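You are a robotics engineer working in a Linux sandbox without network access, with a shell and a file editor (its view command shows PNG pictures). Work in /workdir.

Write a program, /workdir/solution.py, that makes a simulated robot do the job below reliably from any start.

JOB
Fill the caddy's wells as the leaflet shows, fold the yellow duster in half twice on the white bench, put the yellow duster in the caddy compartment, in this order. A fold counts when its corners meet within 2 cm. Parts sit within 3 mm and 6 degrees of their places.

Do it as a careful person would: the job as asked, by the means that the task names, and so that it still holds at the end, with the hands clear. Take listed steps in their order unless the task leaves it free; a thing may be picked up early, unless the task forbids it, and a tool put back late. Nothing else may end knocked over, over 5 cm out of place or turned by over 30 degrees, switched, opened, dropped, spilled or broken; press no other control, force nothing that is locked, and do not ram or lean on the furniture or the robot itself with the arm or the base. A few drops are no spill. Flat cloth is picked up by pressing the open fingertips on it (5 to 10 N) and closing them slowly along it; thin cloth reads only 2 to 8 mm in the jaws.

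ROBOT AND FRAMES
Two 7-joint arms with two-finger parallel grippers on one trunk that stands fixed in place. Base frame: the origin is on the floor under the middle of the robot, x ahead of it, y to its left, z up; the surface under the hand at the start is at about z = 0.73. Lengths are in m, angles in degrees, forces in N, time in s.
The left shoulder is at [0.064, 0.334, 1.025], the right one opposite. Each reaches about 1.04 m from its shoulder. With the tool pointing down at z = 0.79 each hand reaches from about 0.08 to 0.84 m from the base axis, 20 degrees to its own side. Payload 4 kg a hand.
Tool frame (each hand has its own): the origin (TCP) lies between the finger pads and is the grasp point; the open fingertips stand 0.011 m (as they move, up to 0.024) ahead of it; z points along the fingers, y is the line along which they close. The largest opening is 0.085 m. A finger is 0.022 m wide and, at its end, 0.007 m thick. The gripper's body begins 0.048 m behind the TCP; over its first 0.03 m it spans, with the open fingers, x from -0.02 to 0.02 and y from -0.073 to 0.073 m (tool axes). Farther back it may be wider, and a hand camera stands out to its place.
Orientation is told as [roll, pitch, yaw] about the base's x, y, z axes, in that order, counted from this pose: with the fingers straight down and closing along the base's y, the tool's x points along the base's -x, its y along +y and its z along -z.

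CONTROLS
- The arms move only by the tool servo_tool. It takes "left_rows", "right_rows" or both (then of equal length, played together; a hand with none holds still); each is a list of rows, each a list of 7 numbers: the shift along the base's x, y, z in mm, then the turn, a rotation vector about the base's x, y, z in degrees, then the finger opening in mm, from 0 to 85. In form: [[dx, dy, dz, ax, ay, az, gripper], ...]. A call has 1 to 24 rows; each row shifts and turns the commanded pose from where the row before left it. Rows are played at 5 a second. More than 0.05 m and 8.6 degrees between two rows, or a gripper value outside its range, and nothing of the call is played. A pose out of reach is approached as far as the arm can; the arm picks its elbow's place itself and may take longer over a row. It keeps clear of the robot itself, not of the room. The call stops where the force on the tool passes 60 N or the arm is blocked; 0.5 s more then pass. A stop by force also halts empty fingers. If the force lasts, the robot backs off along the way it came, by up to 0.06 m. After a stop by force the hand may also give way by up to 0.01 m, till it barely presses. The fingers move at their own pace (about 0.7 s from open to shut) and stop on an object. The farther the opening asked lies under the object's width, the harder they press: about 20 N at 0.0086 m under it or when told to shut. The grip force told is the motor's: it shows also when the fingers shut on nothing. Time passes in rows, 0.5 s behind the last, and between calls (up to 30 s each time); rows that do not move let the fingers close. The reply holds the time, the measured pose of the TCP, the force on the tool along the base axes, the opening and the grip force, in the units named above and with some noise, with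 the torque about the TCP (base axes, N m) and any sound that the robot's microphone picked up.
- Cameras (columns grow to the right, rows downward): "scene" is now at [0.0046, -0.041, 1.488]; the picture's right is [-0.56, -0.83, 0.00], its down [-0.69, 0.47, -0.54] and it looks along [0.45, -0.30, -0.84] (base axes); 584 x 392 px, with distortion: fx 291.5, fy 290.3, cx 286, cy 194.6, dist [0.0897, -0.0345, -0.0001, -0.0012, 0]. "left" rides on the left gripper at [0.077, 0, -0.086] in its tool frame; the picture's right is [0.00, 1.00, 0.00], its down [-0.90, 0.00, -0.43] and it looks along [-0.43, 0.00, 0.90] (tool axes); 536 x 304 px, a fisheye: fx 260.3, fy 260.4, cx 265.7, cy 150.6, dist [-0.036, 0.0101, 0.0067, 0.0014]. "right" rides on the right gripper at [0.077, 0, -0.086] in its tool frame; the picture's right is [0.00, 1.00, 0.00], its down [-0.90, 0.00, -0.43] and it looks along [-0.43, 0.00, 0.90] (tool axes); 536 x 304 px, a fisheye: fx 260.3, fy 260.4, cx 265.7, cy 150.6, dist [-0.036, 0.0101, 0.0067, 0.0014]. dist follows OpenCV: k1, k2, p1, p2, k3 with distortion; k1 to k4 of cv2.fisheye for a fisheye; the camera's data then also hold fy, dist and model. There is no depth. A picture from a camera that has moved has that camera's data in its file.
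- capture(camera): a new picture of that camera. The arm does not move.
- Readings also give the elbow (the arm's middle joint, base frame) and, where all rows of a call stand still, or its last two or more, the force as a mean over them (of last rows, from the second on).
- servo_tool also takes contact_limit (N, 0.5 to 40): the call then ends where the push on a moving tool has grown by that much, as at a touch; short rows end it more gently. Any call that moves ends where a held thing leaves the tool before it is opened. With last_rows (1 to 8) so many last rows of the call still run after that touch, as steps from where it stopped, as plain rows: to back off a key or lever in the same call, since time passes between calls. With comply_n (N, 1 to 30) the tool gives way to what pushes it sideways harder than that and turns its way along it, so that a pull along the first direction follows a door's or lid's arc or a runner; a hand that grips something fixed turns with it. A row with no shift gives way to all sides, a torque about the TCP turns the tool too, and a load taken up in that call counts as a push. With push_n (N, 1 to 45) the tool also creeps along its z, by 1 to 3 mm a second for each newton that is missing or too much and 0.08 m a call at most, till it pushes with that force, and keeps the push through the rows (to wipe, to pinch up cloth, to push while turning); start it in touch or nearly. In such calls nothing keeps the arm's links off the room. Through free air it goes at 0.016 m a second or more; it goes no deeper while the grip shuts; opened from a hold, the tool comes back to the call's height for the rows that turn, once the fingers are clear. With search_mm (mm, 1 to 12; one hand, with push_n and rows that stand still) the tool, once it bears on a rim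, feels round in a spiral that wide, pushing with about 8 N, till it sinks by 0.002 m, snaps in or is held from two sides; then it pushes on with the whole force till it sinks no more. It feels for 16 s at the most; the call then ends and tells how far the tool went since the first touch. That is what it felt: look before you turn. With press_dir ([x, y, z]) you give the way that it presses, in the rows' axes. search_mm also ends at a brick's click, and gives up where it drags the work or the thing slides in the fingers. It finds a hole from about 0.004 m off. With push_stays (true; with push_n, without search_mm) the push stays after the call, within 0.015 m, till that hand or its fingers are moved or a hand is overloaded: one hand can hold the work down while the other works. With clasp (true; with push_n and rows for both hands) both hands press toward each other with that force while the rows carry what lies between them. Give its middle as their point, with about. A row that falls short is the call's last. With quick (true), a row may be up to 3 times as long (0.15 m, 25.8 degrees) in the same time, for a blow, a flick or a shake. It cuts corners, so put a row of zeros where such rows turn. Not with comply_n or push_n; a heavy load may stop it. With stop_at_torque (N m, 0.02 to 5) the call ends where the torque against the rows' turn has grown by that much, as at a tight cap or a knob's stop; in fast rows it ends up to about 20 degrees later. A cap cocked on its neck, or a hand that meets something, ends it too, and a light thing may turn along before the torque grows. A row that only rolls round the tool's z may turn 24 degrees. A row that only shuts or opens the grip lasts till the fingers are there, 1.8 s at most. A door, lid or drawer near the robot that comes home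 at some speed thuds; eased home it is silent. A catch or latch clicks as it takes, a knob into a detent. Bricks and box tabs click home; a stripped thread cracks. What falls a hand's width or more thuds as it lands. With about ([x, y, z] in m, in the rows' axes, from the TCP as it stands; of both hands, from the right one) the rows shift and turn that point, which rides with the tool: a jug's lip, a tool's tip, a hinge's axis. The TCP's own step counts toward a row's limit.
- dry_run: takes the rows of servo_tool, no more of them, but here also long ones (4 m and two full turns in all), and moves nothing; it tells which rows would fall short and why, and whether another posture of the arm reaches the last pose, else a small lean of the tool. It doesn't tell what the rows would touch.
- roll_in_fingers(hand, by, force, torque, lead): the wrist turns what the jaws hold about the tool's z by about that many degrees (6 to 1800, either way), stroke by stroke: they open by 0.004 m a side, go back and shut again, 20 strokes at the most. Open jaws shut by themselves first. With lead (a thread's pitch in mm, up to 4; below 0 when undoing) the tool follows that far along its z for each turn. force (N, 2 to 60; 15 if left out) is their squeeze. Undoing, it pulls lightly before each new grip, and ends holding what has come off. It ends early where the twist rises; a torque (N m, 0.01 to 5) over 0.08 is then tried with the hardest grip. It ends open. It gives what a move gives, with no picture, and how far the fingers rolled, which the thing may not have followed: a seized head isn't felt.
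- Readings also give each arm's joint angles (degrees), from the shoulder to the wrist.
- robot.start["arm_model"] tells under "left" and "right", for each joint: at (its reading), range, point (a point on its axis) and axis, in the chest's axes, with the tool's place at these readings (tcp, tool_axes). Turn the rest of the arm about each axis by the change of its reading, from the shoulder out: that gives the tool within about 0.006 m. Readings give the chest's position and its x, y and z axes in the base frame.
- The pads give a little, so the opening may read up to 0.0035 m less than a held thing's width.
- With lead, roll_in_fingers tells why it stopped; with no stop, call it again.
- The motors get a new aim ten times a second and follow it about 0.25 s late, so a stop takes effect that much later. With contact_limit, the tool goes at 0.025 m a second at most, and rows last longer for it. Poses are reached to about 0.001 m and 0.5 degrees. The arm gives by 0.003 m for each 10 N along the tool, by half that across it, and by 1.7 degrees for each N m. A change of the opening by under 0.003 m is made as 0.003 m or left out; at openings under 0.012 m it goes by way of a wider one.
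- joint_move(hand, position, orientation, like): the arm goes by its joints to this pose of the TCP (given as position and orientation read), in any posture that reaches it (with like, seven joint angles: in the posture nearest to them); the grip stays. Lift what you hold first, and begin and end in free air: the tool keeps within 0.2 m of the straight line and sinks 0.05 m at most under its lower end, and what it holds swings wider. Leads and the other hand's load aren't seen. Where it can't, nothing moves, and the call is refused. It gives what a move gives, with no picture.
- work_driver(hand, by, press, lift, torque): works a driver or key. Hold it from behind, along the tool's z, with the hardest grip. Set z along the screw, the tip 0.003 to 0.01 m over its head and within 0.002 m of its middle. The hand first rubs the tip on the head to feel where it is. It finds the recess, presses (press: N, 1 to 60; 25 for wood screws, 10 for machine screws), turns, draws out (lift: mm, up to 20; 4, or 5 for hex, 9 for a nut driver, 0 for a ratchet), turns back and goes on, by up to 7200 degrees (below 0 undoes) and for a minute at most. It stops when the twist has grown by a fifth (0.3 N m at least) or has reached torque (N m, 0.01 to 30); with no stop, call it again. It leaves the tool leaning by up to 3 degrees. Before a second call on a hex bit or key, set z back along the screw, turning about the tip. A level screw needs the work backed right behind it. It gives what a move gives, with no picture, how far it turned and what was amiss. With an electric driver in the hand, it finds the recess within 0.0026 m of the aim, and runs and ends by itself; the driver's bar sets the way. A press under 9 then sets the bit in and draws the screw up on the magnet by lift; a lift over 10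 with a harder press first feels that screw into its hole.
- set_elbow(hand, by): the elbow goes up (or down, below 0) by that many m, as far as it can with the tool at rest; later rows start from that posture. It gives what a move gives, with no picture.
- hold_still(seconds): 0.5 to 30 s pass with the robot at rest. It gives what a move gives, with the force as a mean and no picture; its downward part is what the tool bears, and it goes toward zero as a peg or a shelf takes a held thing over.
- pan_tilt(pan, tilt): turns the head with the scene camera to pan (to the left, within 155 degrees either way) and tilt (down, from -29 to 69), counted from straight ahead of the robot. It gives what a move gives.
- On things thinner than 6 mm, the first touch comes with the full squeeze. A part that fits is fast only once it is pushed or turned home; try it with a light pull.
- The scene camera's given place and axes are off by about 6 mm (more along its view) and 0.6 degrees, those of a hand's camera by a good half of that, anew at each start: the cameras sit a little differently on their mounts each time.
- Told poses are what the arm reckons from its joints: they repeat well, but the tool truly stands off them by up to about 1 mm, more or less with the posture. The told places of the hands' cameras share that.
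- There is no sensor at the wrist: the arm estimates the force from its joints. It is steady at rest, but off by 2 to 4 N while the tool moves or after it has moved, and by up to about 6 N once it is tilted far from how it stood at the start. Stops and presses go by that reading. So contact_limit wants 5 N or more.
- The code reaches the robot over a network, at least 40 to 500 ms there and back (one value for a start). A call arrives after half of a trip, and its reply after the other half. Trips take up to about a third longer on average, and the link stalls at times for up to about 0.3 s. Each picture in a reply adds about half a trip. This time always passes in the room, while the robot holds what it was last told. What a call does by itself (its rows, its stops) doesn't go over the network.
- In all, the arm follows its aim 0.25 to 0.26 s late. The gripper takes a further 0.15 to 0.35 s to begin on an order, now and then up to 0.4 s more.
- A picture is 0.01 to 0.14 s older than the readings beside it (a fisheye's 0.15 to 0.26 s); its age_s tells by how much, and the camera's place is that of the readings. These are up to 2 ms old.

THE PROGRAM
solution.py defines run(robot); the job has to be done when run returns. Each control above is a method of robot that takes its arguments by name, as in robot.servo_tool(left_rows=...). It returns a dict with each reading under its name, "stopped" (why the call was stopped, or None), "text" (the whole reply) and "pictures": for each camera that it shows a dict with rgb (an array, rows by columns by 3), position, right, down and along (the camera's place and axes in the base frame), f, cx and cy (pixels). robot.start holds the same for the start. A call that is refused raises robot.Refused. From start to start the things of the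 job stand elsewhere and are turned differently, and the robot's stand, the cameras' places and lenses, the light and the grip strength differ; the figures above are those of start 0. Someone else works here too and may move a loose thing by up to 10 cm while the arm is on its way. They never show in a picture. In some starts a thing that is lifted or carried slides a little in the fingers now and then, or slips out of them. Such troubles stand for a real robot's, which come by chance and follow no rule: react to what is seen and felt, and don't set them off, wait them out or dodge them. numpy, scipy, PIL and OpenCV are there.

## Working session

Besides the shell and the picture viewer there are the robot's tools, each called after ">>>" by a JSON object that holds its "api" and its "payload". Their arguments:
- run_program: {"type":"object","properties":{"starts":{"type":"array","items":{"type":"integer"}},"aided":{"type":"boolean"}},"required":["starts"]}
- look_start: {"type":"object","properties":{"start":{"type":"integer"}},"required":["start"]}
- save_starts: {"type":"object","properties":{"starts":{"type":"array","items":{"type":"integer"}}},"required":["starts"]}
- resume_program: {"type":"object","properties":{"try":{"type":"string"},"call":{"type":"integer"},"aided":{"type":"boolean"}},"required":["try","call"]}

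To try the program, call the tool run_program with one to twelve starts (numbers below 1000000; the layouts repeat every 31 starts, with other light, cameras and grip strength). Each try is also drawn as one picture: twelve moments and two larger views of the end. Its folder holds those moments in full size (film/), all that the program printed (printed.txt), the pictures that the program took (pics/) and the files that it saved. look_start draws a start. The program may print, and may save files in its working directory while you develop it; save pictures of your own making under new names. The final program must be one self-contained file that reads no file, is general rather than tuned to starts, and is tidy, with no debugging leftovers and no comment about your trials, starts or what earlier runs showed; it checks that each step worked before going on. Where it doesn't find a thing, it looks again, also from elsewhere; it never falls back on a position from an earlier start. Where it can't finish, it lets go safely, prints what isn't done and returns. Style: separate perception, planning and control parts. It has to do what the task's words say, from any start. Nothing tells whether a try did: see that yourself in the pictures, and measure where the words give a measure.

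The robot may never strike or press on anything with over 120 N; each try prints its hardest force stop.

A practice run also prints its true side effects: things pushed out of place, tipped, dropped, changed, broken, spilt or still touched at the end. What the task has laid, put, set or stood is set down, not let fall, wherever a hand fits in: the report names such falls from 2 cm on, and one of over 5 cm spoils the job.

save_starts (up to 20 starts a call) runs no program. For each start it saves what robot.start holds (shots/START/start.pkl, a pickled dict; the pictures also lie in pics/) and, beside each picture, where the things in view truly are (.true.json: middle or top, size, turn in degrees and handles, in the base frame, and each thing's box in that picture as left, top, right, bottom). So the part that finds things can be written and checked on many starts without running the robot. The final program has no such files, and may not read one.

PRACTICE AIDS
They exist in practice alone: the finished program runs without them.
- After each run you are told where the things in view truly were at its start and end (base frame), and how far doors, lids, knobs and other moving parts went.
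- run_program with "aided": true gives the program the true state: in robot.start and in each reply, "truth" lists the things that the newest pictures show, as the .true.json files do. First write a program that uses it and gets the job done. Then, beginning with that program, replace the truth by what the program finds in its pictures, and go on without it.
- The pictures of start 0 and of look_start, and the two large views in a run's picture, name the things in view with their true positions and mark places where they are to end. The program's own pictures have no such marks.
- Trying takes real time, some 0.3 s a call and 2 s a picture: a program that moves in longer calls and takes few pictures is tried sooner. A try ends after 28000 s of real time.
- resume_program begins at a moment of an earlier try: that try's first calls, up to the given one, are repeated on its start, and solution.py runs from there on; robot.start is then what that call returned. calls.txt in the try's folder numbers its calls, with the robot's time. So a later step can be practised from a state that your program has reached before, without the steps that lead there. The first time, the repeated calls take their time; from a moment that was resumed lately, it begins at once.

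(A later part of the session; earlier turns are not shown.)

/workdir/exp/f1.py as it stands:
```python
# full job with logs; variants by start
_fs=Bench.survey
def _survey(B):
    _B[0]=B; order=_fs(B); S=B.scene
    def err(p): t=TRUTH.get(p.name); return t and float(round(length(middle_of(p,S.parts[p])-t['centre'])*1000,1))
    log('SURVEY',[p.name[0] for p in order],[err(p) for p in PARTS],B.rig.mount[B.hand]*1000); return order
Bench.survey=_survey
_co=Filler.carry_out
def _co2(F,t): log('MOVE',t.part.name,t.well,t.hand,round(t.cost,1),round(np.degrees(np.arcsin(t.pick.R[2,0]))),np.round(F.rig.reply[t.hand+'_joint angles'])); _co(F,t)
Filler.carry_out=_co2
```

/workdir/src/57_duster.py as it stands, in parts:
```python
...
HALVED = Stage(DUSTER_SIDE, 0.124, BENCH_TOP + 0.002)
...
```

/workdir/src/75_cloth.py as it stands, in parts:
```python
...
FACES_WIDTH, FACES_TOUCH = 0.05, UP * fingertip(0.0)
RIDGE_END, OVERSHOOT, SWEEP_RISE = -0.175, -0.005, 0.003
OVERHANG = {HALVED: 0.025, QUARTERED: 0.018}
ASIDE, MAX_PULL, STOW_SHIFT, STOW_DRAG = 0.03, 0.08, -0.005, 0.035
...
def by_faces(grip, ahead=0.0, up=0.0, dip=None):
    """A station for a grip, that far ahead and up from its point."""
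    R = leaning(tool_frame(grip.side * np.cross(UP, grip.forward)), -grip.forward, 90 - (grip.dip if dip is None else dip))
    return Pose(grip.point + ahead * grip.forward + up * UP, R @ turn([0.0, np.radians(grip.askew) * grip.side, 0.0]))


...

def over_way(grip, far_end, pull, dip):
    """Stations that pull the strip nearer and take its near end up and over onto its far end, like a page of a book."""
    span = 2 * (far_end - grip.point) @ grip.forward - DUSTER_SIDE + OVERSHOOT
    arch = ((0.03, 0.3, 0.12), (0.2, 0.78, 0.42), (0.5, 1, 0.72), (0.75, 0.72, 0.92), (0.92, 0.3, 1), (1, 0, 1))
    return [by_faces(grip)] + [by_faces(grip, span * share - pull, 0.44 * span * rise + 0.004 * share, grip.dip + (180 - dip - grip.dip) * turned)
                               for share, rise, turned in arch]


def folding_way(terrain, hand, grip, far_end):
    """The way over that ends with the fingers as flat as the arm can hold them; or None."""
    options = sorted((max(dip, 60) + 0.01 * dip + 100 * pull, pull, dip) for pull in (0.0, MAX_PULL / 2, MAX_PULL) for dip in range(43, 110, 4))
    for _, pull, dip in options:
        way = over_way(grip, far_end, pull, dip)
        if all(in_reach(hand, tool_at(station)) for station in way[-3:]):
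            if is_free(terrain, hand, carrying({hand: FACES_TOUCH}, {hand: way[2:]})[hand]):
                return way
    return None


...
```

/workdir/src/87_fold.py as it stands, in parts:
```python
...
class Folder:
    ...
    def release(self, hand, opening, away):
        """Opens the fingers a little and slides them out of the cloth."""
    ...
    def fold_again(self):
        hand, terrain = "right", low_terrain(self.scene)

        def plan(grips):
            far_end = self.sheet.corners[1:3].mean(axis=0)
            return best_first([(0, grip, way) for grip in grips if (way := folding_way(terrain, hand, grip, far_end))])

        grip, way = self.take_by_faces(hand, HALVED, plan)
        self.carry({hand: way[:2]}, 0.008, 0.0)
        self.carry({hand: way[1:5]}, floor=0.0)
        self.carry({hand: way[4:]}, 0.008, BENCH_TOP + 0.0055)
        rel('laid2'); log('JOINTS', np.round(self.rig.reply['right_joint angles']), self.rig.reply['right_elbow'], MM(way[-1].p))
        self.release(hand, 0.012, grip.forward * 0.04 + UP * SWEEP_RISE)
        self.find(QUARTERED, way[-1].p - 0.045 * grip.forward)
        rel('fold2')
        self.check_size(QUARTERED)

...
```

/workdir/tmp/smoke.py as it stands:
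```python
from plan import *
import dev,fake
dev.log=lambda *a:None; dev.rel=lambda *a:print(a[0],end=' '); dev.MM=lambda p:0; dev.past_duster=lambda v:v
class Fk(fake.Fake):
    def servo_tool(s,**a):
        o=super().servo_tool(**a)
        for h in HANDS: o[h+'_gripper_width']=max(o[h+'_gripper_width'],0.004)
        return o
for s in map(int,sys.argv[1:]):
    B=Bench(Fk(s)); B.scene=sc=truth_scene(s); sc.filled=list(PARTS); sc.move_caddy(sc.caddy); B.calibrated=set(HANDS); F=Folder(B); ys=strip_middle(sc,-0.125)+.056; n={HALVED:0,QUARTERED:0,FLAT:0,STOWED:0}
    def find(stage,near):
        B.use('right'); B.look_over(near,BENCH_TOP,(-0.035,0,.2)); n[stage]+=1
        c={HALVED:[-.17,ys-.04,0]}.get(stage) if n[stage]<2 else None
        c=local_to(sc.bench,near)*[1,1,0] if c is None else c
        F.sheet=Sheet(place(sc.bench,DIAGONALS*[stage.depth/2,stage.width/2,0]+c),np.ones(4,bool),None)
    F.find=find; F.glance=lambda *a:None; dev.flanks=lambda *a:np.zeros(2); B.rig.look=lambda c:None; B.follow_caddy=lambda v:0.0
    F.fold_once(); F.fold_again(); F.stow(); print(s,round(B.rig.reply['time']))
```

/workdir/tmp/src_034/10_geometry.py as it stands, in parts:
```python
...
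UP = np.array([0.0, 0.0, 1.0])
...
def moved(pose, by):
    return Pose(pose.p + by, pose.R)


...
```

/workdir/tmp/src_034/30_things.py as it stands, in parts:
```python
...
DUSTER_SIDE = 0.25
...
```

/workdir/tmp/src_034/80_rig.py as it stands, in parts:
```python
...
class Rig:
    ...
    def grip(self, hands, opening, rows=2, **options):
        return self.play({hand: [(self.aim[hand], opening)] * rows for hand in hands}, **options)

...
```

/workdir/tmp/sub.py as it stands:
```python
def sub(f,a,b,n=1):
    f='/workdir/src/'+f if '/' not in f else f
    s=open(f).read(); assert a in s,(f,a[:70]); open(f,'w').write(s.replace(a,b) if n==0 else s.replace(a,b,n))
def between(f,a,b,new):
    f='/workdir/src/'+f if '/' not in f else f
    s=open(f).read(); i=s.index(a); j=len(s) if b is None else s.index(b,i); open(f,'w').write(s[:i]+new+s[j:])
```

>>> {"api": "resume_program", "payload": {"try": "038_start3", "call": 134, "aided": true}}

```text
start 3: the program ran to its end; ended at 253 s after 8 calls; force stops 0; side effects: none; picture: runs/042_start3/film.png
truly, at the start (base frame, m): wooden caddy middle [0.499, 0.15, 0.752], turned -45.0 degrees; green wax pot middle [0.642, 0.446, 0.752], turned -157.0 degrees; orange polish bottle middle [0.726, 0.141, 0.768], turned 148.0 degrees; blue polish bottle middle [0.539, 0.412, 0.768], turned 24.0 degrees; white swab tube middle [0.697, 0.222, 0.773], turned -72.0 degrees; red buffing brush middle [0.6, 0.298, 0.775], turned -128.0 degrees; yellow duster middle [0.758, -0.025, 0.73], its own corners [[0.575, -0.023, 0.731], [0.749, -0.202, 0.731], [0.932, -0.029, 0.731], [0.758, 0.151, 0.731]], 100% lying open; white bench top [0.724, 0.12, 0.73], turned -45.0 degrees; caddy compartment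 top [0.481, 0.132, 0.745], turned -45.0 degrees; polishing project board middle [0.53, 0.18, 0.734], turned -45.0 degrees; light switch rocker middle [0.802, 0.448, 1.193], turned to 7.0 degrees (shut -7.0, open 7.0); polishing kit leaflet middle [0.836, 0.275, 0.863], turned -45.0 degrees; door lever middle [0.573, 0.731, 1.021], turned to -0.0 degrees (shut 0.0, open 40.0)
truly, at the end (base frame, m): wooden caddy middle [0.499, 0.15, 0.752], turned -45.0 degrees; green wax pot middle [0.642, 0.446, 0.752], turned -157.0 degrees; orange polish bottle middle [0.726, 0.141, 0.768], turned 148.0 degrees; blue polish bottle middle [0.539, 0.412, 0.768], turned 24.0 degrees; white swab tube middle [0.697, 0.222, 0.773], turned -72.0 degrees; red buffing brush middle [0.6, 0.298, 0.775], turned -128.0 degrees; yellow duster middle [0.635, -0.078, 0.734], its own corners [[0.724, -0.075, 0.731], [0.717, -0.083, 0.732], [0.714, -0.083, 0.731], [0.717, -0.071, 0.733]], 27% lying open; white bench top [0.724, 0.12, 0.73], turned -45.0 degrees; caddy compartment top [0.481, 0.132, 0.745], turned -45.0 degrees; polishing project board middle [0.53, 0.18, 0.734], turned -45.0 degrees; polishing kit leaflet middle [0.836, 0.275, 0.863], turned -45.0 degrees; door middle [0.369, 0.935, 0.999], turned to 0.0 degrees (shut 0.0, open 100.0); primer can middle [1.092, 0.064, 0.809], turned -60.0 degrees; door lever middle [0.573, 0.731, 1.021], turned to -0.0 degrees (shut 0.0, open 40.0)
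truly, parts that move: light switch rocker turns from -7 (shut) to 7 (open) degrees: 7 at the start, 7 to 7 on the way, 7 at the end; door lever turns from 0 (shut) to 40 (open) degrees: -0 at the start, -0 to -0 on the way, -0 at the end; door turns from 0 (shut) to 100 (open) degrees: 0 at the start, 0 to 0 on the way, 0 at the end
{'w': 0.03, 'way': [[0, 0.011], [0.05, 0]]} shift [15. 18.] over [11.  3.  0.] max 13.0 top 19
```

>>> {"api": "resume_program", "payload": {"try": "038_start3", "call": 134, "aided": true}}

```text
start 3: the program ran to its end; ended at 253 s after 8 calls; force stops 0; side effects: none; picture: runs/043_start3/film.png
truly, at the start (base frame, m): wooden caddy middle [0.499, 0.15, 0.752], turned -45.0 degrees; green wax pot middle [0.642, 0.446, 0.752], turned -157.0 degrees; orange polish bottle middle [0.726, 0.141, 0.768], turned 148.0 degrees; blue polish bottle middle [0.539, 0.412, 0.768], turned 24.0 degrees; white swab tube middle [0.697, 0.222, 0.773], turned -72.0 degrees; red buffing brush middle [0.6, 0.298, 0.775], turned -128.0 degrees; yellow duster middle [0.758, -0.025, 0.73], its own corners [[0.575, -0.023, 0.731], [0.749, -0.202, 0.731], [0.932, -0.029, 0.731], [0.758, 0.151, 0.731]], 100% lying open; white bench top [0.724, 0.12, 0.73], turned -45.0 degrees; caddy compartment top [0.481, 0.132, 0.745], turned -45.0 degrees; polishing project board middle [0.53, 0.18, 0.734], turned -45.0 degrees; light switch rocker middle [0.802, 0.448, 1.193], turned to 7.0 degrees (shut -7.0, open 7.0); polishing kit leaflet middle [0.836, 0.275, 0.863], turned -45.0 degrees; door lever middle [0.573, 0.731, 1.021], turned to -0.0 degrees (shut 0.0, open 40.0)
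truly, at the end (base frame, m): wooden caddy middle [0.499, 0.15, 0.752], turned -45.0 degrees; green wax pot middle [0.642, 0.446, 0.752], turned -157.0 degrees; orange polish bottle middle [0.726, 0.141, 0.768], turned 148.0 degrees; blue polish bottle middle [0.539, 0.412, 0.768], turned 24.0 degrees; white swab tube middle [0.697, 0.222, 0.773], turned -72.0 degrees; red buffing brush middle [0.6, 0.298, 0.775], turned -128.0 degrees; yellow duster middle [0.636, -0.078, 0.734], its own corners [[0.724, -0.074, 0.731], [0.717, -0.083, 0.732], [0.714, -0.083, 0.731], [0.717, -0.071, 0.733]], 27% lying open; white bench top [0.724, 0.12, 0.73], turned -45.0 degrees; caddy compartment top [0.481, 0.132, 0.745], turned -45.0 degrees; polishing project board middle [0.53, 0.18, 0.734], turned -45.0 degrees; polishing kit leaflet middle [0.836, 0.275, 0.863], turned -45.0 degrees; door middle [0.369, 0.935, 0.999], turned to 0.0 degrees (shut 0.0, open 100.0); door lever middle [0.573, 0.731, 1.021], turned to -0.0 degrees (shut 0.0, open 40.0); primer can middle [1.092, 0.064, 0.809], turned -60.0 degrees
truly, parts that move: light switch rocker turns from -7 (shut) to 7 (open) degrees: 7 at the start, 7 to 7 on the way, 7 at the end; door lever turns from 0 (shut) to 40 (open) degrees: -0 at the start, -0 to -0 on the way, -0 at the end; door turns from 0 (shut) to 100 (open) degrees: 0 at the start, 0 to 0 on the way, 0 at the end
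{'w': 0.02, 'way': [[0, 0.005], [0.045, 0]]} shift [16. 18.] over [11.  3.  0.] max 13.0 top 19
```

```bash
cd /workdir; cat > tmp/e.py <<'E'
from sub import *
sub('src/75_cloth.py','RIDGE_END, OVERSHOOT, SWEEP_RISE = -0.175, -0.005, 0.003\nOVERHANG = {HALVED: 0.025,','RIDGE_END = -0.175\nOVERHANG = {HALVED: 0.022,')
between('src/75_cloth.py','def over_way(','def folding_way(','''def over_way(grip, far_end, pull, dip):
    """Stations that pull the strip nearer and take its near end up and over onto its far end, like a page of a book.

    The steeper the fingers end, the farther the end falls forward from them; and a pulled strip runs a little to the right.
    """
    span = 2 * (far_end - grip.point) @ grip.forward - DUSTER_SIDE - 0.002 - 0.0001 * dip
    drift = 0.05 * pull * np.cross(grip.forward, UP)
    arch = ((0.03, 0.3, 0.12), (0.2, 0.78, 0.42), (0.5, 1, 0.72), (0.75, 0.72, 0.92), (0.92, 0.3, 1), (1, 0, 1))
    return [by_faces(grip)] + [
        moved(by_faces(grip, span * share - pull, 0.44 * span * rise + 0.004 * share, grip.dip + (180 - dip - grip.dip) * turned), drift * share)
        for share, rise, turned in arch]


''')
sub('src/87_fold.py','self.release(hand, 0.012, grip.forward * 0.04 + UP * SWEEP_RISE)','self.release(hand, 0.022, grip.forward * 0.035 + UP * 0.015)')
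E
PYTHONPATH=tmp python3 tmp/e.py; python3 tmp/smoke.py 3 0 | tail -2; ./build.sh exp/dbg.py exp/cl.py exp/f1.py
```

```text
dragged flat pinched fold1 swung dragged low clamped laid2 fold2 twisted low clamped hang3 laid end 3 202
dragged flat pinched fold1 swung dragged low clamped laid2 fold2 twisted low clamped hang3 laid end 0 204
2640 solution.py
```

>>> {"api": "run_program", "payload": {"starts": [375,382,372,376,380,384,386,389,395,396,397,402], "aided": true}}

```text
start 375: the program ran to its end; ended at 456 s after 316 calls; force stops 0; side effects: none; picture: runs/044_start375/film.png
truly, at the start (base frame, m): wooden caddy middle [0.499, 0.15, 0.752], turned -45.0 degrees; green wax pot middle [0.642, 0.446, 0.752], turned -157.0 degrees; orange polish bottle middle [0.726, 0.141, 0.768], turned 148.0 degrees; blue polish bottle middle [0.539, 0.412, 0.768], turned 24.0 degrees; white swab tube middle [0.697, 0.222, 0.773], turned -72.0 degrees; red buffing brush middle [0.6, 0.298, 0.775], turned -128.0 degrees; yellow duster middle [0.758, -0.025, 0.73], its own corners [[0.575, -0.023, 0.731], [0.749, -0.202, 0.731], [0.932, -0.029, 0.731], [0.758, 0.151, 0.731]], 100% lying open; white bench top [0.724, 0.12, 0.73], turned -45.0 degrees; caddy compartment top [0.481, 0.132, 0.745], turned -45.0 degrees; polishing project board middle [0.53, 0.18, 0.734], turned -45.0 degrees; polishing kit leaflet middle [0.836, 0.275, 0.863], turned -45.0 degrees
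truly, at the end (base frame, m): wooden caddy middle [0.499, 0.15, 0.752], turned -45.0 degrees; green wax pot middle [0.501, 0.279, 0.769], turned -171.0 degrees; orange polish bottle middle [0.537, 0.242, 0.785], turned 19.0 degrees; blue polish bottle middle [0.572, 0.207, 0.785], turned -15.0 degrees; white swab tube middle [0.603, 0.176, 0.781], turned -82.0 degrees; red buffing brush middle [0.633, 0.147, 0.783], turned -139.0 degrees; yellow duster middle [0.481, 0.12, 0.75], its own corners [[0.488, 0.033, 0.747], [0.492, 0.036, 0.747], [0.491, 0.039, 0.746], [0.487, 0.044, 0.748]], 27% lying open; white bench top [0.724, 0.12, 0.73], turned -45.0 degrees; caddy compartment top [0.481, 0.131, 0.745], turned -45.0 degrees; door middle [0.369, 0.935, 0.999], turned to 0.0 degrees (shut 0.0, open 100.0); door lever middle [0.573, 0.731, 1.021], turned to -0.0 degrees (shut 0.0, open 40.0)
truly, parts that move: door lever turns from 0 (shut) to 40 (open) degrees: -0 at the start, -0 to -0 on the way, -0 at the end; door turns from 0 (shut) to 100 (open) degrees: 0 at the start, 0 to 0 on the way, 0 at the end
Done.

start 382: the program ran to its end; ended at 500 s after 302 calls; force stops 0; side effects: none; picture: runs/044_start382/film.png
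truly, at the start (base frame, m): wooden caddy middle [0.483, 0.09, 0.752], turned 137.0 degrees; green wax pot middle [0.581, 0.247, 0.761], turned 18.0 degrees; orange polish bottle middle [0.729, 0.122, 0.768], turned -156.0 degrees; blue polish bottle middle [0.477, 0.358, 0.768], turned -59.0 degrees; white swab tube middle [0.554, 0.303, 0.773], turned 163.0 degrees; red buffing brush middle [0.559, 0.419, 0.766], turned 62.0 degrees; yellow duster middle [0.732, -0.137, 0.73], its own corners [[0.549, -0.132, 0.731], [0.719, -0.314, 0.731], [0.905, -0.144, 0.731], [0.735, 0.038, 0.731]], 100% lying open; white bench top [0.689, 0.085, 0.73], turned -45.0 degrees; caddy compartment top [0.501, 0.109, 0.745], turned 137.0 degrees; polishing project board middle [0.494, 0.145, 0.734], turned -45.0 degrees; polishing kit leaflet middle [0.801, 0.239, 0.863], turned -45.0 degrees; door lever middle [0.538, 0.695, 1.021], turned to -0.0 degrees (shut 0.0, open 40.0)
truly, at the end (base frame, m): wooden caddy middle [0.483, 0.09, 0.752], turned 137.0 degrees; green wax pot middle [0.488, -0.039, 0.769], turned -12.0 degrees; orange polish bottle middle [0.448, -0.003, 0.785], turned -175.0 degrees; blue polish bottle middle [0.414, 0.029, 0.785], turned -110.0 degrees; white swab tube middle [0.381, 0.059, 0.781], turned 124.0 degrees; red buffing brush middle [0.35, 0.087, 0.783], turned 21.0 degrees; yellow duster middle [0.51, 0.11, 0.751], its own corners [[0.514, 0.029, 0.748], [0.521, 0.023, 0.748], [0.522, 0.026, 0.746], [0.516, 0.039, 0.749]], 27% lying open; white bench top [0.689, 0.085, 0.73], turned -45.0 degrees; caddy compartment top [0.501, 0.109, 0.745], turned 137.0 degrees; door middle [0.334, 0.899, 0.999], turned to 0.0 degrees (shut 0.0, open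 100.0); door lever middle [0.538, 0.695, 1.021], turned to -0.0 degrees (shut 0.0, open 40.0)
truly, parts that move: door lever turns from 0 (shut) to 40 (open) degrees: -0 at the start, -0 to -0 on the way, -0 at the end; door turns from 0 (shut) to 100 (open) degrees: 0 at the start, 0 to 0 on the way, 0 at the end
Done.

start 372: the program ran to its end; ended at 520 s after 326 calls; force stops 0; side effects: none; picture: runs/044_start372/film.png
truly, at the start (base frame, m): wooden caddy middle [0.359, -0.197, 0.752], turned -90.0 degrees; green wax pot middle [0.449, -0.031, 0.752], turned -7.0 degrees; orange polish bottle middle [0.666, -0.066, 0.768], turned 56.0 degrees; blue polish bottle middle [0.438, -0.352, 0.768], turned -85.0 degrees; white swab tube middle [0.556, -0.043, 0.764], turned -9.0 degrees; red buffing brush middle [0.605, -0.049, 0.766], turned -137.0 degrees; yellow duster middle [0.426, -0.558, 0.73], its own corners [[0.309, -0.417, 0.731], [0.285, -0.665, 0.731], [0.535, -0.692, 0.731], [0.559, -0.444, 0.731]], 100% lying open; white bench top [0.497, -0.377, 0.73], turned -90.0 degrees; caddy compartment top [0.333, -0.197, 0.745], turned -90.0 degrees; door lever middle [0.822, 0.162, 1.021], turned to -0.0 degrees (shut 0.0, open 40.0); polishing kit leaflet middle [0.686, -0.347, 0.863], turned -90.0 degrees; polishing project board middle [0.402, -0.197, 0.734], turned -90.0 degrees; primer can middle [0.717, -0.677, 0.809], turned -105.0 degrees
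truly, at the end (base frame, m): wooden caddy middle [0.359, -0.197, 0.752], turned -90.0 degrees; green wax pot middle [0.451, -0.106, 0.769], turned -17.0 degrees; orange polish bottle middle [0.451, -0.159, 0.785], turned -124.0 degrees; blue polish bottle middle [0.451, -0.207, 0.785], turned -64.0 degrees; white swab tube middle [0.452, -0.251, 0.781], turned -70.0 degrees; red buffing brush middle [0.451, -0.293, 0.783], turned -136.0 degrees; yellow duster middle [0.325, -0.203, 0.75], its own corners [[0.273, -0.271, 0.747], [0.272, -0.268, 0.747], [0.274, -0.262, 0.746], [0.279, -0.264, 0.748]], 27% lying open; white bench top [0.497, -0.377, 0.73], turned -90.0 degrees; caddy compartment top [0.333, -0.197, 0.745], turned -90.0 degrees
truly, parts that move: door lever turns from 0 (shut) to 40 (open) degrees: -0 at the start, -0 to -0 on the way, -0 at the end
Done.

start 376: the program ran to its end; ended at 551 s after 448 calls; force stops 0; side effects: none; picture: runs/044_start376/film.png
truly, at the start (base frame, m): wooden caddy middle [0.402, 0.099, 0.752], turned -47.0 degrees; green wax pot middle [0.474, 0.287, 0.761], turned 168.0 degrees; orange polish bottle middle [0.576, 0.362, 0.768], turned 54.0 degrees; blue polish bottle middle [0.533, -0.033, 0.768], turned -109.0 degrees; white swab tube middle [0.602, 0.152, 0.773], turned 136.0 degrees; red buffing brush middle [0.519, 0.195, 0.775], turned -70.0 degrees; yellow duster middle [0.732, -0.155, 0.73], its own corners [[0.554, -0.114, 0.731], [0.685, -0.326, 0.731], [0.901, -0.195, 0.731], [0.769, 0.017, 0.731]], 100% lying open; white bench top [0.653, 0.049, 0.73], turned -45.0 degrees; caddy compartment top [0.383, 0.081, 0.745], turned -47.0 degrees; polishing project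 board middle [0.434, 0.128, 0.734], turned -47.0 degrees; door lever middle [0.503, 0.66, 1.021], turned to -0.0 degrees (shut 0.0, open 40.0); polishing kit leaflet middle [0.766, 0.204, 0.863], turned -45.0 degrees
truly, at the end (base frame, m): wooden caddy middle [0.429, 0.113, 0.752], turned -44.0 degrees; green wax pot middle [0.427, 0.241, 0.769], turned 163.0 degrees; orange polish bottle middle [0.465, 0.205, 0.785], turned -59.0 degrees; blue polish bottle middle [0.433, -0.005, 0.783], turned 68.0 degrees; white swab tube middle [0.605, 0.153, 0.773], turned 136.0 degrees; red buffing brush middle [0.527, 0.202, 0.775], turned -65.0 degrees; yellow duster middle [0.732, -0.155, 0.73], its own corners [[0.554, -0.114, 0.731], [0.685, -0.326, 0.731], [0.901, -0.195, 0.731], [0.769, 0.017, 0.731]], 100% lying open; white bench top [0.653, 0.049, 0.73], turned -45.0 degrees; caddy compartment top [0.412, 0.094, 0.745], turned -44.0 degrees; door lever middle [0.503, 0.66, 1.021], turned to -0.0 degrees (shut 0.0, open 40.0); polishing project board middle [0.435, 0.129, 0.734], turned -47.0 degrees
truly, parts that move: door lever turns from 0 (shut) to 40 (open) degrees: -0 at the start, -0 to -0 on the way, -0 at the end
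orange polish bottle: the left hand did not get there: stopped in row 14 (left hand): the held thing left the tool; the commanded pose is now the measured one
blue polish bottle: it can't be set down as it lies in the fingers
blue polish bottle: it could not be made out in the fingers
blue polish bottle: it can't be set down as it lies in the fingers
Stopped: the blue polish bottle would not go into its well
Not done: fill the caddy's wells; fold the duster in half; fold it in half again; put it in the compartment

start 380: the program ran to its end; ended at 437 s after 296 calls; force stops 0; side effects: none; picture: runs/044_start380/film.png
truly, at the start (base frame, m): wooden caddy middle [0.442, 0.046, 0.752], turned -43.0 degrees; green wax pot middle [0.493, 0.245, 0.761], turned 19.0 degrees; orange polish bottle middle [0.665, 0.098, 0.777], turned -71.0 degrees; blue polish bottle middle [0.572, 0.162, 0.777], turned 158.0 degrees; white swab tube middle [0.482, 0.335, 0.764], turned 97.0 degrees; red buffing brush middle [0.431, 0.304, 0.766], turned -33.0 degrees; yellow duster middle [0.684, -0.133, 0.73], its own corners [[0.501, -0.131, 0.731], [0.674, -0.31, 0.731], [0.857, -0.137, 0.731], [0.684, 0.041, 0.731]], 100% lying open; white bench top [0.653, 0.049, 0.73], turned -45.0 degrees; caddy compartment top [0.424, 0.027, 0.745], turned -43.0 degrees; polishing project board middle [0.471, 0.077, 0.734], turned -43.0 degrees; polishing kit leaflet middle [0.766, 0.204, 0.863], turned -45.0 degrees; light switch rocker middle [0.731, 0.377, 1.193], turned to 7.0 degrees (shut -7.0, open 7.0); door lever middle [0.503, 0.66, 1.021], turned to -0.0 degrees (shut 0.0, open 40.0)
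truly, at the end (base frame, m): wooden caddy middle [0.442, 0.046, 0.752], turned -43.0 degrees; green wax pot middle [0.438, 0.175, 0.769], turned 9.0 degrees; orange polish bottle middle [0.477, 0.139, 0.785], turned 140.0 degrees; blue polish bottle middle [0.512, 0.106, 0.785], turned 137.0 degrees; white swab tube middle [0.544, 0.076, 0.781], turned 36.0 degrees; red buffing brush middle [0.575, 0.047, 0.783], turned -53.0 degrees; yellow duster middle [0.426, 0.018, 0.751], its own corners [[0.429, -0.064, 0.747], [0.438, -0.067, 0.747], [0.436, -0.064, 0.746], [0.431, -0.056, 0.749]], 28% lying open; white bench top [0.653, 0.049, 0.73], turned -45.0 degrees; caddy compartment top [0.424, 0.027, 0.745], turned -43.0 degrees; door lever middle [0.503, 0.66, 1.021], turned to -0.0 degrees (shut 0.0, open 40.0); light switch rocker middle [0.731, 0.377, 1.193], turned to 7.0 degrees (shut -7.0, open 7.0); polishing project board middle [0.471, 0.077, 0.734], turned -43.0 degrees
truly, parts that move: light switch rocker turns from -7 (shut) to 7 (open) degrees: 7 at the start, 7 to 7 on the way, 7 at the end; door lever turns from 0 (shut) to 40 (open) degrees: -0 at the start, -0 to -0 on the way, -0 at the end
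Done.

start 384: the program ran to its end; ended at 588 s after 338 calls; force stops 0; side effects: none; picture: runs/044_start384/film.png
truly, at the start (base frame, m): wooden caddy middle [0.361, -0.156, 0.752], turned -86.0 degrees; green wax pot middle [0.54, -0.376, 0.752], turned 121.0 degrees; orange polish bottle middle [0.397, -0.323, 0.777], turned -166.0 degrees; blue polish bottle middle [0.558, -0.096, 0.777], turned -123.0 degrees; white swab tube middle [0.526, -0.252, 0.773], turned -177.0 degrees; red buffing brush middle [0.695, -0.056, 0.766], turned -179.0 degrees; yellow duster middle [0.418, -0.571, 0.73], its own corners [[0.281, -0.45, 0.731], [0.294, -0.699, 0.731], [0.546, -0.689, 0.731], [0.533, -0.44, 0.731]], 100% lying open; white bench top [0.497, -0.377, 0.73], turned -90.0 degrees; caddy compartment top [0.335, -0.158, 0.745], turned -86.0 degrees; door middle [0.822, 0.45, 0.999], turned to 0.0 degrees (shut 0.0, open 100.0); polishing kit leaflet middle [0.686, -0.347, 0.863], turned -90.0 degrees; primer can middle [0.717, -0.677, 0.809], turned -105.0 degrees; door lever middle [0.822, 0.161, 1.021], turned to -0.0 degrees (shut 0.0, open 40.0); polishing project board middle [0.402, -0.197, 0.734], turned -90.0 degrees
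truly, at the end (base frame, m): wooden caddy middle [0.361, -0.156, 0.752], turned -85.0 degrees; green wax pot middle [0.446, -0.059, 0.769], turned 163.0 degrees; orange polish bottle middle [0.45, -0.111, 0.785], turned 74.0 degrees; blue polish bottle middle [0.454, -0.16, 0.785], turned -133.0 degrees; white swab tube middle [0.458, -0.203, 0.781], turned -178.0 degrees; red buffing brush middle [0.461, -0.244, 0.783], turned 31.0 degrees; yellow duster middle [0.328, -0.16, 0.751], its own corners [[0.277, -0.229, 0.747], [0.284, -0.231, 0.747], [0.285, -0.227, 0.746], [0.285, -0.223, 0.749]], 26% lying open; white bench top [0.497, -0.377, 0.73], turned -90.0 degrees; caddy compartment top [0.335, -0.158, 0.745], turned -85.0 degrees
truly, parts that move: door turns from 0 (shut) to 100 (open) degrees: 0 at the start, 0 to 0 on the way, 0 at the end; door lever turns from 0 (shut) to 40 (open) degrees: -0 at the start, -0 to -0 on the way, -0 at the end
Done.

start 386: the program ran to its end; ended at 602 s after 356 calls; force stops 0; side effects: none; picture: runs/044_start386/film.png
truly, at the start (base frame, m): wooden caddy middle [0.464, -0.027, 0.752], turned -45.0 degrees; green wax pot middle [0.597, 0.112, 0.761], turned -34.0 degrees; orange polish bottle middle [0.683, -0.034, 0.768], turned 83.0 degrees; blue polish bottle middle [0.527, 0.183, 0.777], turned 82.0 degrees; white swab tube middle [0.579, 0.247, 0.764], turned -76.0 degrees; red buffing brush middle [0.423, 0.187, 0.766], turned -2.0 degrees; yellow duster middle [0.735, -0.222, 0.73], its own corners [[0.552, -0.226, 0.731], [0.731, -0.399, 0.731], [0.908, -0.22, 0.731], [0.729, -0.048, 0.731]], 100% lying open; white bench top [0.689, -0.057, 0.73], turned -45.0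 degrees; caddy compartment top [0.445, -0.045, 0.745], turned -45.0 degrees; polishing project board middle [0.494, 0.004, 0.734], turned -45.0 degrees; door lever middle [0.538, 0.554, 1.021], turned to -0.0 degrees (shut 0.0, open 40.0); polishing kit leaflet middle [0.801, 0.098, 0.863], turned -45.0 degrees
truly, at the end (base frame, m): wooden caddy middle [0.464, -0.027, 0.752], turned -45.0 degrees; green wax pot middle [0.466, 0.101, 0.769], turned -44.0 degrees; orange polish bottle middle [0.502, 0.064, 0.785], turned -58.0 degrees; blue polish bottle middle [0.536, 0.03, 0.785], turned 77.0 degrees; white swab tube middle [0.567, -0.001, 0.781], turned 104.0 degrees; red buffing brush middle [0.598, -0.03, 0.783], turned -12.0 degrees; yellow duster middle [0.447, -0.056, 0.751], its own corners [[0.448, -0.137, 0.748], [0.457, -0.145, 0.748], [0.458, -0.141, 0.746], [0.446, -0.126, 0.749]], 27% lying open; white bench top [0.689, -0.057, 0.73], turned -45.0 degrees; caddy compartment top [0.446, -0.045, 0.745], turned -45.0 degrees; door lever middle [0.538, 0.554, 1.021], turned to -0.0 degrees (shut 0.0, open 40.0); polishing project board middle [0.494, 0.003, 0.734], turned -45.0 degrees; light switch rocker middle [0.766, 0.271, 1.193], turned to 7.0 degrees (shut -7.0, open 7.0)
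truly, parts that move: door lever turns from 0 (shut) to 40 (open) degrees: -0 at the start, -0 to -0 on the way, -0 at the end; light switch rocker turns from -7 (shut) to 7 (open) degrees: 7 at the start, 7 to 7 on the way, 7 at the end
blue polish bottle: the left hand did not get there: stopped in row 6 (left hand): the held thing left the tool; the commanded pose is now the measured one
Done.

start 389: the program ran to its end; ended at 469 s after 321 calls; force stops 0; side effects: none; picture: runs/044_start389/film.png
truly, at the start (base frame, m): wooden caddy middle [0.36, -0.212, 0.752], turned -87.0 degrees; green wax pot middle [0.618, -0.078, 0.752], turned -157.0 degrees; orange polish bottle middle [0.535, -0.207, 0.777], turned -8.0 degrees; blue polish bottle middle [0.492, -0.389, 0.769], turned -126.0 degrees; white swab tube middle [0.529, -0.287, 0.773], turned 81.0 degrees; red buffing brush middle [0.532, -0.101, 0.775], turned -159.0 degrees; yellow duster middle [0.419, -0.504, 0.73], its own corners [[0.291, -0.373, 0.731], [0.286, -0.622, 0.731], [0.539, -0.629, 0.731], [0.543, -0.38, 0.731]], 100% lying open; white bench top [0.497, -0.377, 0.73], turned -90.0 degrees; caddy compartment top [0.334, -0.213, 0.745], turned -87.0 degrees; primer can middle [0.717, -0.677, 0.809], turned -105.0 degrees; polishing kit leaflet middle [0.686, -0.347, 0.863], turned -90.0 degrees; polishing project board middle [0.403, -0.21, 0.734], turned -87.0 degrees; silicone tub middle [0.697, -0.857, 0.78], turned -76.0 degrees
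truly, at the end (base frame, m): wooden caddy middle [0.36, -0.212, 0.752], turned -87.0 degrees; green wax pot middle [0.447, -0.117, 0.769], turned -159.0 degrees; orange polish bottle middle [0.449, -0.169, 0.785], turned -148.0 degrees; blue polish bottle middle [0.452, -0.218, 0.785], turned -106.0 degrees; white swab tube middle [0.454, -0.262, 0.781], turned 82.0 degrees; red buffing brush middle [0.456, -0.304, 0.783], turned -180.0 degrees; yellow duster middle [0.327, -0.224, 0.751], its own corners [[0.275, -0.29, 0.747], [0.277, -0.294, 0.747], [0.28, -0.29, 0.746], [0.28, -0.283, 0.749]], 26% lying open; white bench top [0.497, -0.377, 0.73], turned -90.0 degrees; caddy compartment top [0.334, -0.213, 0.745], turned -87.0 degrees
truly, parts that move: light switch rocker turns from -7 (shut) to 7 (open) degrees: 7 at the start, 7 to 7 on the way, 7 at the end; door lever turns from 0 (shut) to 40 (open) degrees: -0 at the start, -0 to -0 on the way, -0 at the end
Done.

start 395: the program ran to its end; ended at 574 s after 306 calls; force stops 0; side effects: none; picture: runs/044_start395/film.png
truly, at the start (base frame, m): wooden caddy middle [0.429, 0.079, 0.752], turned -45.0 degrees; green wax pot middle [0.49, 0.247, 0.761], turned -91.0 degrees; orange polish bottle middle [0.614, 0.113, 0.777], turned -127.0 degrees; blue polish bottle middle [0.66, 0.062, 0.769], turned 164.0 degrees; white swab tube middle [0.559, 0.352, 0.764], turned -96.0 degrees; red buffing brush middle [0.384, 0.262, 0.766], turned -133.0 degrees; yellow duster middle [0.687, -0.095, 0.73], its own corners [[0.504, -0.093, 0.731], [0.678, -0.273, 0.731], [0.861, -0.099, 0.731], [0.688, 0.08, 0.731]], 100% lying open; white bench top [0.653, 0.049, 0.73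], turned -45.0 degrees; caddy compartment top [0.41, 0.061, 0.745], turned -45.0 degrees; light switch rocker middle [0.731, 0.377, 1.193], turned to 7.0 degrees (shut -7.0, open 7.0); door lever middle [0.503, 0.66, 1.021], turned to -0.0 degrees (shut 0.0, open 40.0); polishing kit leaflet middle [0.766, 0.204, 0.863], turned -45.0 degrees; polishing project board middle [0.459, 0.11, 0.734], turned -45.0 degrees
truly, at the end (base frame, m): wooden caddy middle [0.429, 0.079, 0.752], turned -45.0 degrees; green wax pot middle [0.431, 0.208, 0.769], turned -105.0 degrees; orange polish bottle middle [0.466, 0.172, 0.785], turned -156.0 degrees; blue polish bottle middle [0.501, 0.136, 0.785], turned 156.0 degrees; white swab tube middle [0.532, 0.106, 0.781], turned 96.0 degrees; red buffing brush middle [0.562, 0.076, 0.783], turned -152.0 degrees; yellow duster middle [0.413, 0.049, 0.751], its own corners [[0.414, -0.037, 0.747], [0.425, -0.034, 0.746], [0.425, -0.03, 0.746], [0.415, -0.027, 0.748]], 27% lying open; white bench top [0.653, 0.049, 0.73], turned -45.0 degrees; caddy compartment top [0.41, 0.061, 0.745], turned -45.0 degrees; door lever middle [0.503, 0.66, 1.021], turned to -0.0 degrees (shut 0.0, open 40.0); polishing project board middle [0.459, 0.109, 0.734], turned -45.0 degrees; light switch rocker middle [0.731, 0.377, 1.193], turned to 7.0 degrees (shut -7.0, open 7.0)
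truly, parts that move: light switch rocker turns from -7 (shut) to 7 (open) degrees: 7 at the start, 7 to 7 on the way, 7 at the end; door lever turns from 0 (shut) to 40 (open) degrees: -0 at the start, -0 to -0 on the way, -0 at the end
Done.

start 396: the program ran to its end; ended at 596 s after 389 calls; force stops 0; side effects: none; picture: runs/044_start396/film.png
truly, at the start (base frame, m): wooden caddy middle [0.407, 0.102, 0.752], turned -139.0 degrees; green wax pot middle [0.55, 0.368, 0.752], turned 159.0 degrees; orange polish bottle middle [0.668, 0.1, 0.768], turned -33.0 degrees; blue polish bottle middle [0.476, 0.279, 0.777], turned -45.0 degrees; white swab tube middle [0.596, 0.066, 0.773], turned -96.0 degrees; red buffing brush middle [0.558, 0.197, 0.775], turned -45.0 degrees; yellow duster middle [0.732, -0.14, 0.73], its own corners [[0.55, -0.158, 0.731], [0.742, -0.317, 0.731], [0.905, -0.125, 0.731], [0.713, 0.034, 0.731]], 100% lying open; white bench top [0.653, 0.049, 0.73], turned -45.0 degrees; caddy compartment top [0.39, 0.121, 0.745], turned -139.0 degrees; light switch rocker middle [0.731, 0.377, 1.193], turned to 7.0 degrees (shut -7.0, open 7.0); polishing project board middle [0.459, 0.11, 0.734], turned -45.0 degrees; polishing kit leaflet middle [0.766, 0.204, 0.863], turned -45.0 degrees
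truly, at the end (base frame, m): wooden caddy middle [0.407, 0.102, 0.752], turned -139.0 degrees; green wax pot middle [0.536, 0.093, 0.769], turned 129.0 degrees; orange polish bottle middle [0.496, 0.058, 0.785], turned 85.0 degrees; blue polish bottle middle [0.461, 0.026, 0.785], turned 81.0 degrees; white swab tube middle [0.427, -0.004, 0.781], turned -29.0 degrees; red buffing brush middle [0.396, -0.031, 0.783], turned -94.0 degrees; yellow duster middle [0.381, 0.12, 0.751], its own corners [[0.3, 0.121, 0.748], [0.291, 0.117, 0.746], [0.296, 0.119, 0.746], [0.309, 0.118, 0.749]], 26% lying open; white bench top [0.653, 0.049, 0.73], turned -45.0 degrees; caddy compartment top [0.39, 0.121, 0.745], turned -139.0 degrees; door lever middle [0.503, 0.66, 1.021], turned to -0.0 degrees (shut 0.0, open 40.0); polishing project board middle [0.459, 0.11, 0.734], turned -45.0 degrees; light switch rocker middle [0.731, 0.377, 1.193], turned to 7.0 degrees (shut -7.0, open 7.0)
truly, parts that move: light switch rocker turns from -7 (shut) to 7 (open) degrees: 7 at the start, 7 to 7 on the way, 7 at the end; door lever turns from 0 (shut) to 40 (open) degrees: -0 at the start, -0 to -0 on the way, -0 at the end
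blue polish bottle: the left hand did not get there: stopped in row 4 (left hand): the held thing left the tool; the commanded pose is now the measured one
blue polish bottle: the left hand did not get there: stopped in row 22 (left hand): the held thing left the tool; the commanded pose is now the measured one
white swab tube: it is not where it was seen
Done.

start 397: the program ran to its end; ended at 565 s after 330 calls; force stops 0; side effects: none; picture: runs/044_start397/film.png
truly, at the start (base frame, m): wooden caddy middle [0.359, -0.197, 0.752], turned -90.0 degrees; green wax pot middle [0.544, -0.22, 0.761], turned -119.0 degrees; orange polish bottle middle [0.673, -0.09, 0.768], turned 21.0 degrees; blue polish bottle middle [0.534, -0.089, 0.777], turned -90.0 degrees; white swab tube middle [0.614, -0.071, 0.764], turned 18.0 degrees; red buffing brush middle [0.556, -0.375, 0.766], turned -127.0 degrees; yellow duster middle [0.373, -0.492, 0.73], its own corners [[0.224, -0.386, 0.731], [0.264, -0.632, 0.731], [0.513, -0.594, 0.731], [0.473, -0.349, 0.731]], 100% lying open; white bench top [0.497, -0.377, 0.73], turned -90.0 degrees; caddy compartment top [0.333, -0.197, 0.745], turned -90.0 degrees; primer can middle [0.717, -0.677, 0.809], turned -105.0 degrees; polishing project board middle [0.402, -0.197, 0.734], turned -90.0 degrees; polishing kit leaflet middle [0.686, -0.347, 0.863], turned -90.0 degrees; light switch rocker middle [0.784, -0.2, 1.193], turned to 7.0 degrees (shut -7.0, open 7.0); silicone tub middle [0.697, -0.857, 0.78], turned -76.0 degrees; door lever middle [0.822, 0.162, 1.021], turned to -0.0 degrees (shut 0.0, open 40.0)
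truly, at the end (base frame, m): wooden caddy middle [0.359, -0.197, 0.752], turned -90.0 degrees; green wax pot middle [0.451, -0.106, 0.769], turned -100.0 degrees; orange polish bottle middle [0.451, -0.159, 0.785], turned -146.0 degrees; blue polish bottle middle [0.451, -0.208, 0.785], turned -100.0 degrees; white swab tube middle [0.451, -0.251, 0.781], turned 5.0 degrees; red buffing brush middle [0.451, -0.293, 0.783], turned -98.0 degrees; yellow duster middle [0.323, -0.2, 0.751], its own corners [[0.27, -0.269, 0.748], [0.274, -0.268, 0.747], [0.274, -0.263, 0.746], [0.281, -0.264, 0.749]], 27% lying open; white bench top [0.497, -0.377, 0.73], turned -90.0 degrees; caddy compartment top [0.333, -0.197, 0.745], turned -90.0 degrees
truly, parts that move: light switch rocker turns from -7 (shut) to 7 (open) degrees: 7 at the start, 7 to 7 on the way, 7 at the end; door lever turns from 0 (shut) to 40 (open) degrees: -0 at the start, -0 to -0 on the way, -0 at the end
Done.

start 402: the program ran to its end; ended at 501 s after 339 calls; force stops 0; side effects: none; picture: runs/044_start402/film.png
truly, at the start (base frame, m): wooden caddy middle [0.359, -0.147, 0.752], turned -90.0 degrees; green wax pot middle [0.559, -0.029, 0.761], turned 153.0 degrees; orange polish bottle middle [0.536, -0.347, 0.769], turned 178.0 degrees; blue polish bottle middle [0.436, 0.006, 0.768], turned -90.0 degrees; white swab tube middle [0.554, -0.157, 0.773], turned -97.0 degrees; red buffing brush middle [0.495, 0.019, 0.766], turned 168.0 degrees; yellow duster middle [0.419, -0.454, 0.73], its own corners [[0.291, -0.323, 0.731], [0.286, -0.572, 0.731], [0.539, -0.579, 0.731], [0.543, -0.33, 0.73]], 100% lying open; white bench top [0.497, -0.327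, 0.73], turned -90.0 degrees; caddy compartment top [0.333, -0.147, 0.745], turned -90.0 degrees; polishing project board middle [0.402, -0.147, 0.734], turned -90.0 degrees; primer can middle [0.717, -0.627, 0.809], turned -105.0 degrees; silicone tub middle [0.697, -0.807, 0.78], turned -76.0 degrees; polishing kit leaflet middle [0.686, -0.297, 0.863], turned -90.0 degrees
truly, at the end (base frame, m): wooden caddy middle [0.359, -0.147, 0.752], turned -90.0 degrees; green wax pot middle [0.451, -0.058, 0.769], turned 153.0 degrees; orange polish bottle middle [0.451, -0.109, 0.785], turned 72.0 degrees; blue polish bottle middle [0.451, -0.158, 0.785], turned 130.0 degrees; white swab tube middle [0.451, -0.202, 0.781], turned -96.0 degrees; red buffing brush middle [0.45, -0.243, 0.783], turned 137.0 degrees; yellow duster middle [0.323, -0.156, 0.748], its own corners [[0.269, -0.222, 0.747], [0.274, -0.225, 0.747], [0.276, -0.22, 0.746], [0.276, -0.218, 0.749]], 28% lying open; white bench top [0.497, -0.327, 0.73], turned -90.0 degrees; caddy compartment top [0.333, -0.147, 0.745], turned -90.0 degrees
truly, parts that move: door lever turns from 0 (shut) to 40 (open) degrees: -0 at the start, -0 to -0 on the way, -0 at the end
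Done.
```

```bash
cd /workdir && ls && wc -l src/* && cat build.sh && ls runs | tail -15 && python3 tmp/f3.py 044
```

```text
build.sh
exp
pics
runs
shots
solution.py
src
start0
tmp
    11 src/00_head.py
   102 src/10_geometry.py
    99 src/20_hand.py
   113 src/30_things.py
   220 src/40_view.py
   143 src/50_scene.py
   274 src/55_parts.py
    95 src/57_duster.py
   115 src/70_route.py
   152 src/72_grasp.py
   290 src/75_cloth.py
   153 src/80_rig.py
   168 src/82_bench.py
   225 src/85_fill.py
   339 src/87_fold.py
    33 src/90_run.py
  2532 total
#!/bin/bash
# usage: build.sh [extra files appended]
cd /workdir
python3 - "$@" <<'P'
import sys,glob
parts=[open(f).read().strip('\n') for f in sorted(glob.glob('src/*.py'))+sys.argv[1:]]
open('solution.py','w').write('\n\n\n'.join(parts)+'\n')
P
python3 -c "import ast;ast.parse(open('/workdir/solution.py').read())" && wc -l solution.py
041_start3
042_start3
043_start3
044_start372
044_start375
044_start376
044_start380
044_start382
044_start384
044_start386
044_start389
044_start395
044_start396
044_start397
044_start402
044 372 ask 12 dip 42 side 9 low 5.9 d 0.663 grip 14.0 w 2.1 h [15 14] shift [2 4] over [3.5 6.5] bot 0.0  11 top 16 
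044 375 ask 22 dip 94 side 22 low 6.6 d 0.724 grip 14.0 w 1.9 h [24 30] shift [ 7 13] over [-1.5 -1. ] bot -6.5  7 top 17 
044 380 ask 12 dip 70 side 11 low 6.0 d 0.732 grip 15.5 w 2.1 h [23 20] shift [3 4] over [-7.5  0.5] bot -8.5  12 top 20 
044 382 ask 12 dip 78 side 11 low 4.8 d 0.733 grip 13.5 w 2.0 h [21 21] shift [4 5] over [-8.  4.] bot -10.5  14 top 19 
044 384 ask 12 dip 47 side 10 low 5.2 d 0.650 grip 16.0 w 1.9 h [20 14] shift [3 2] over [-0.5  0. ] bot -1.0  9 top 19 
044 386 ask 0 dip 63 side -1 low 5.5 d 0.720 grip 16.0 w 2.2 h [17 19] shift [3 3] over [-12.    4.5] bot -10.5  18 top 21 
044 389 ask 12 dip 46 side 10 low 5.0 d 0.648 grip 15.0 w 2.0 h [21 15] shift [3 3] over [-2.5  3. ] bot -2.5  10 top 17 
044 395 ask 12 dip 70 side 11 low 4.2 d 0.726 grip 13.5 w 1.9 h [21 20] shift [5 5] over [-4.5 -4. ] bot -7.0  10 top 17 
044 396 ask 12 dip 70 side 10 low 5.6 d 0.727 grip 15.5 w 2.0 h [26 20] shift [6 5] over [-5.   5.5] bot -10.0  13 top 19 
044 397 ask 12 dip 46 side 10 low 5.5 d 0.651 grip 16.5 w 1.9 h [24 14] shift [3 3] over [2.5 4.5] bot -0.5  12 top 18 
044 402 ask 22 dip 42 side 20 low 5.1 d 0.672 grip 14.5 w 2.1 h [20 13] shift [2 4] over [0. 1.] bot 0.0  8 top 19 
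```

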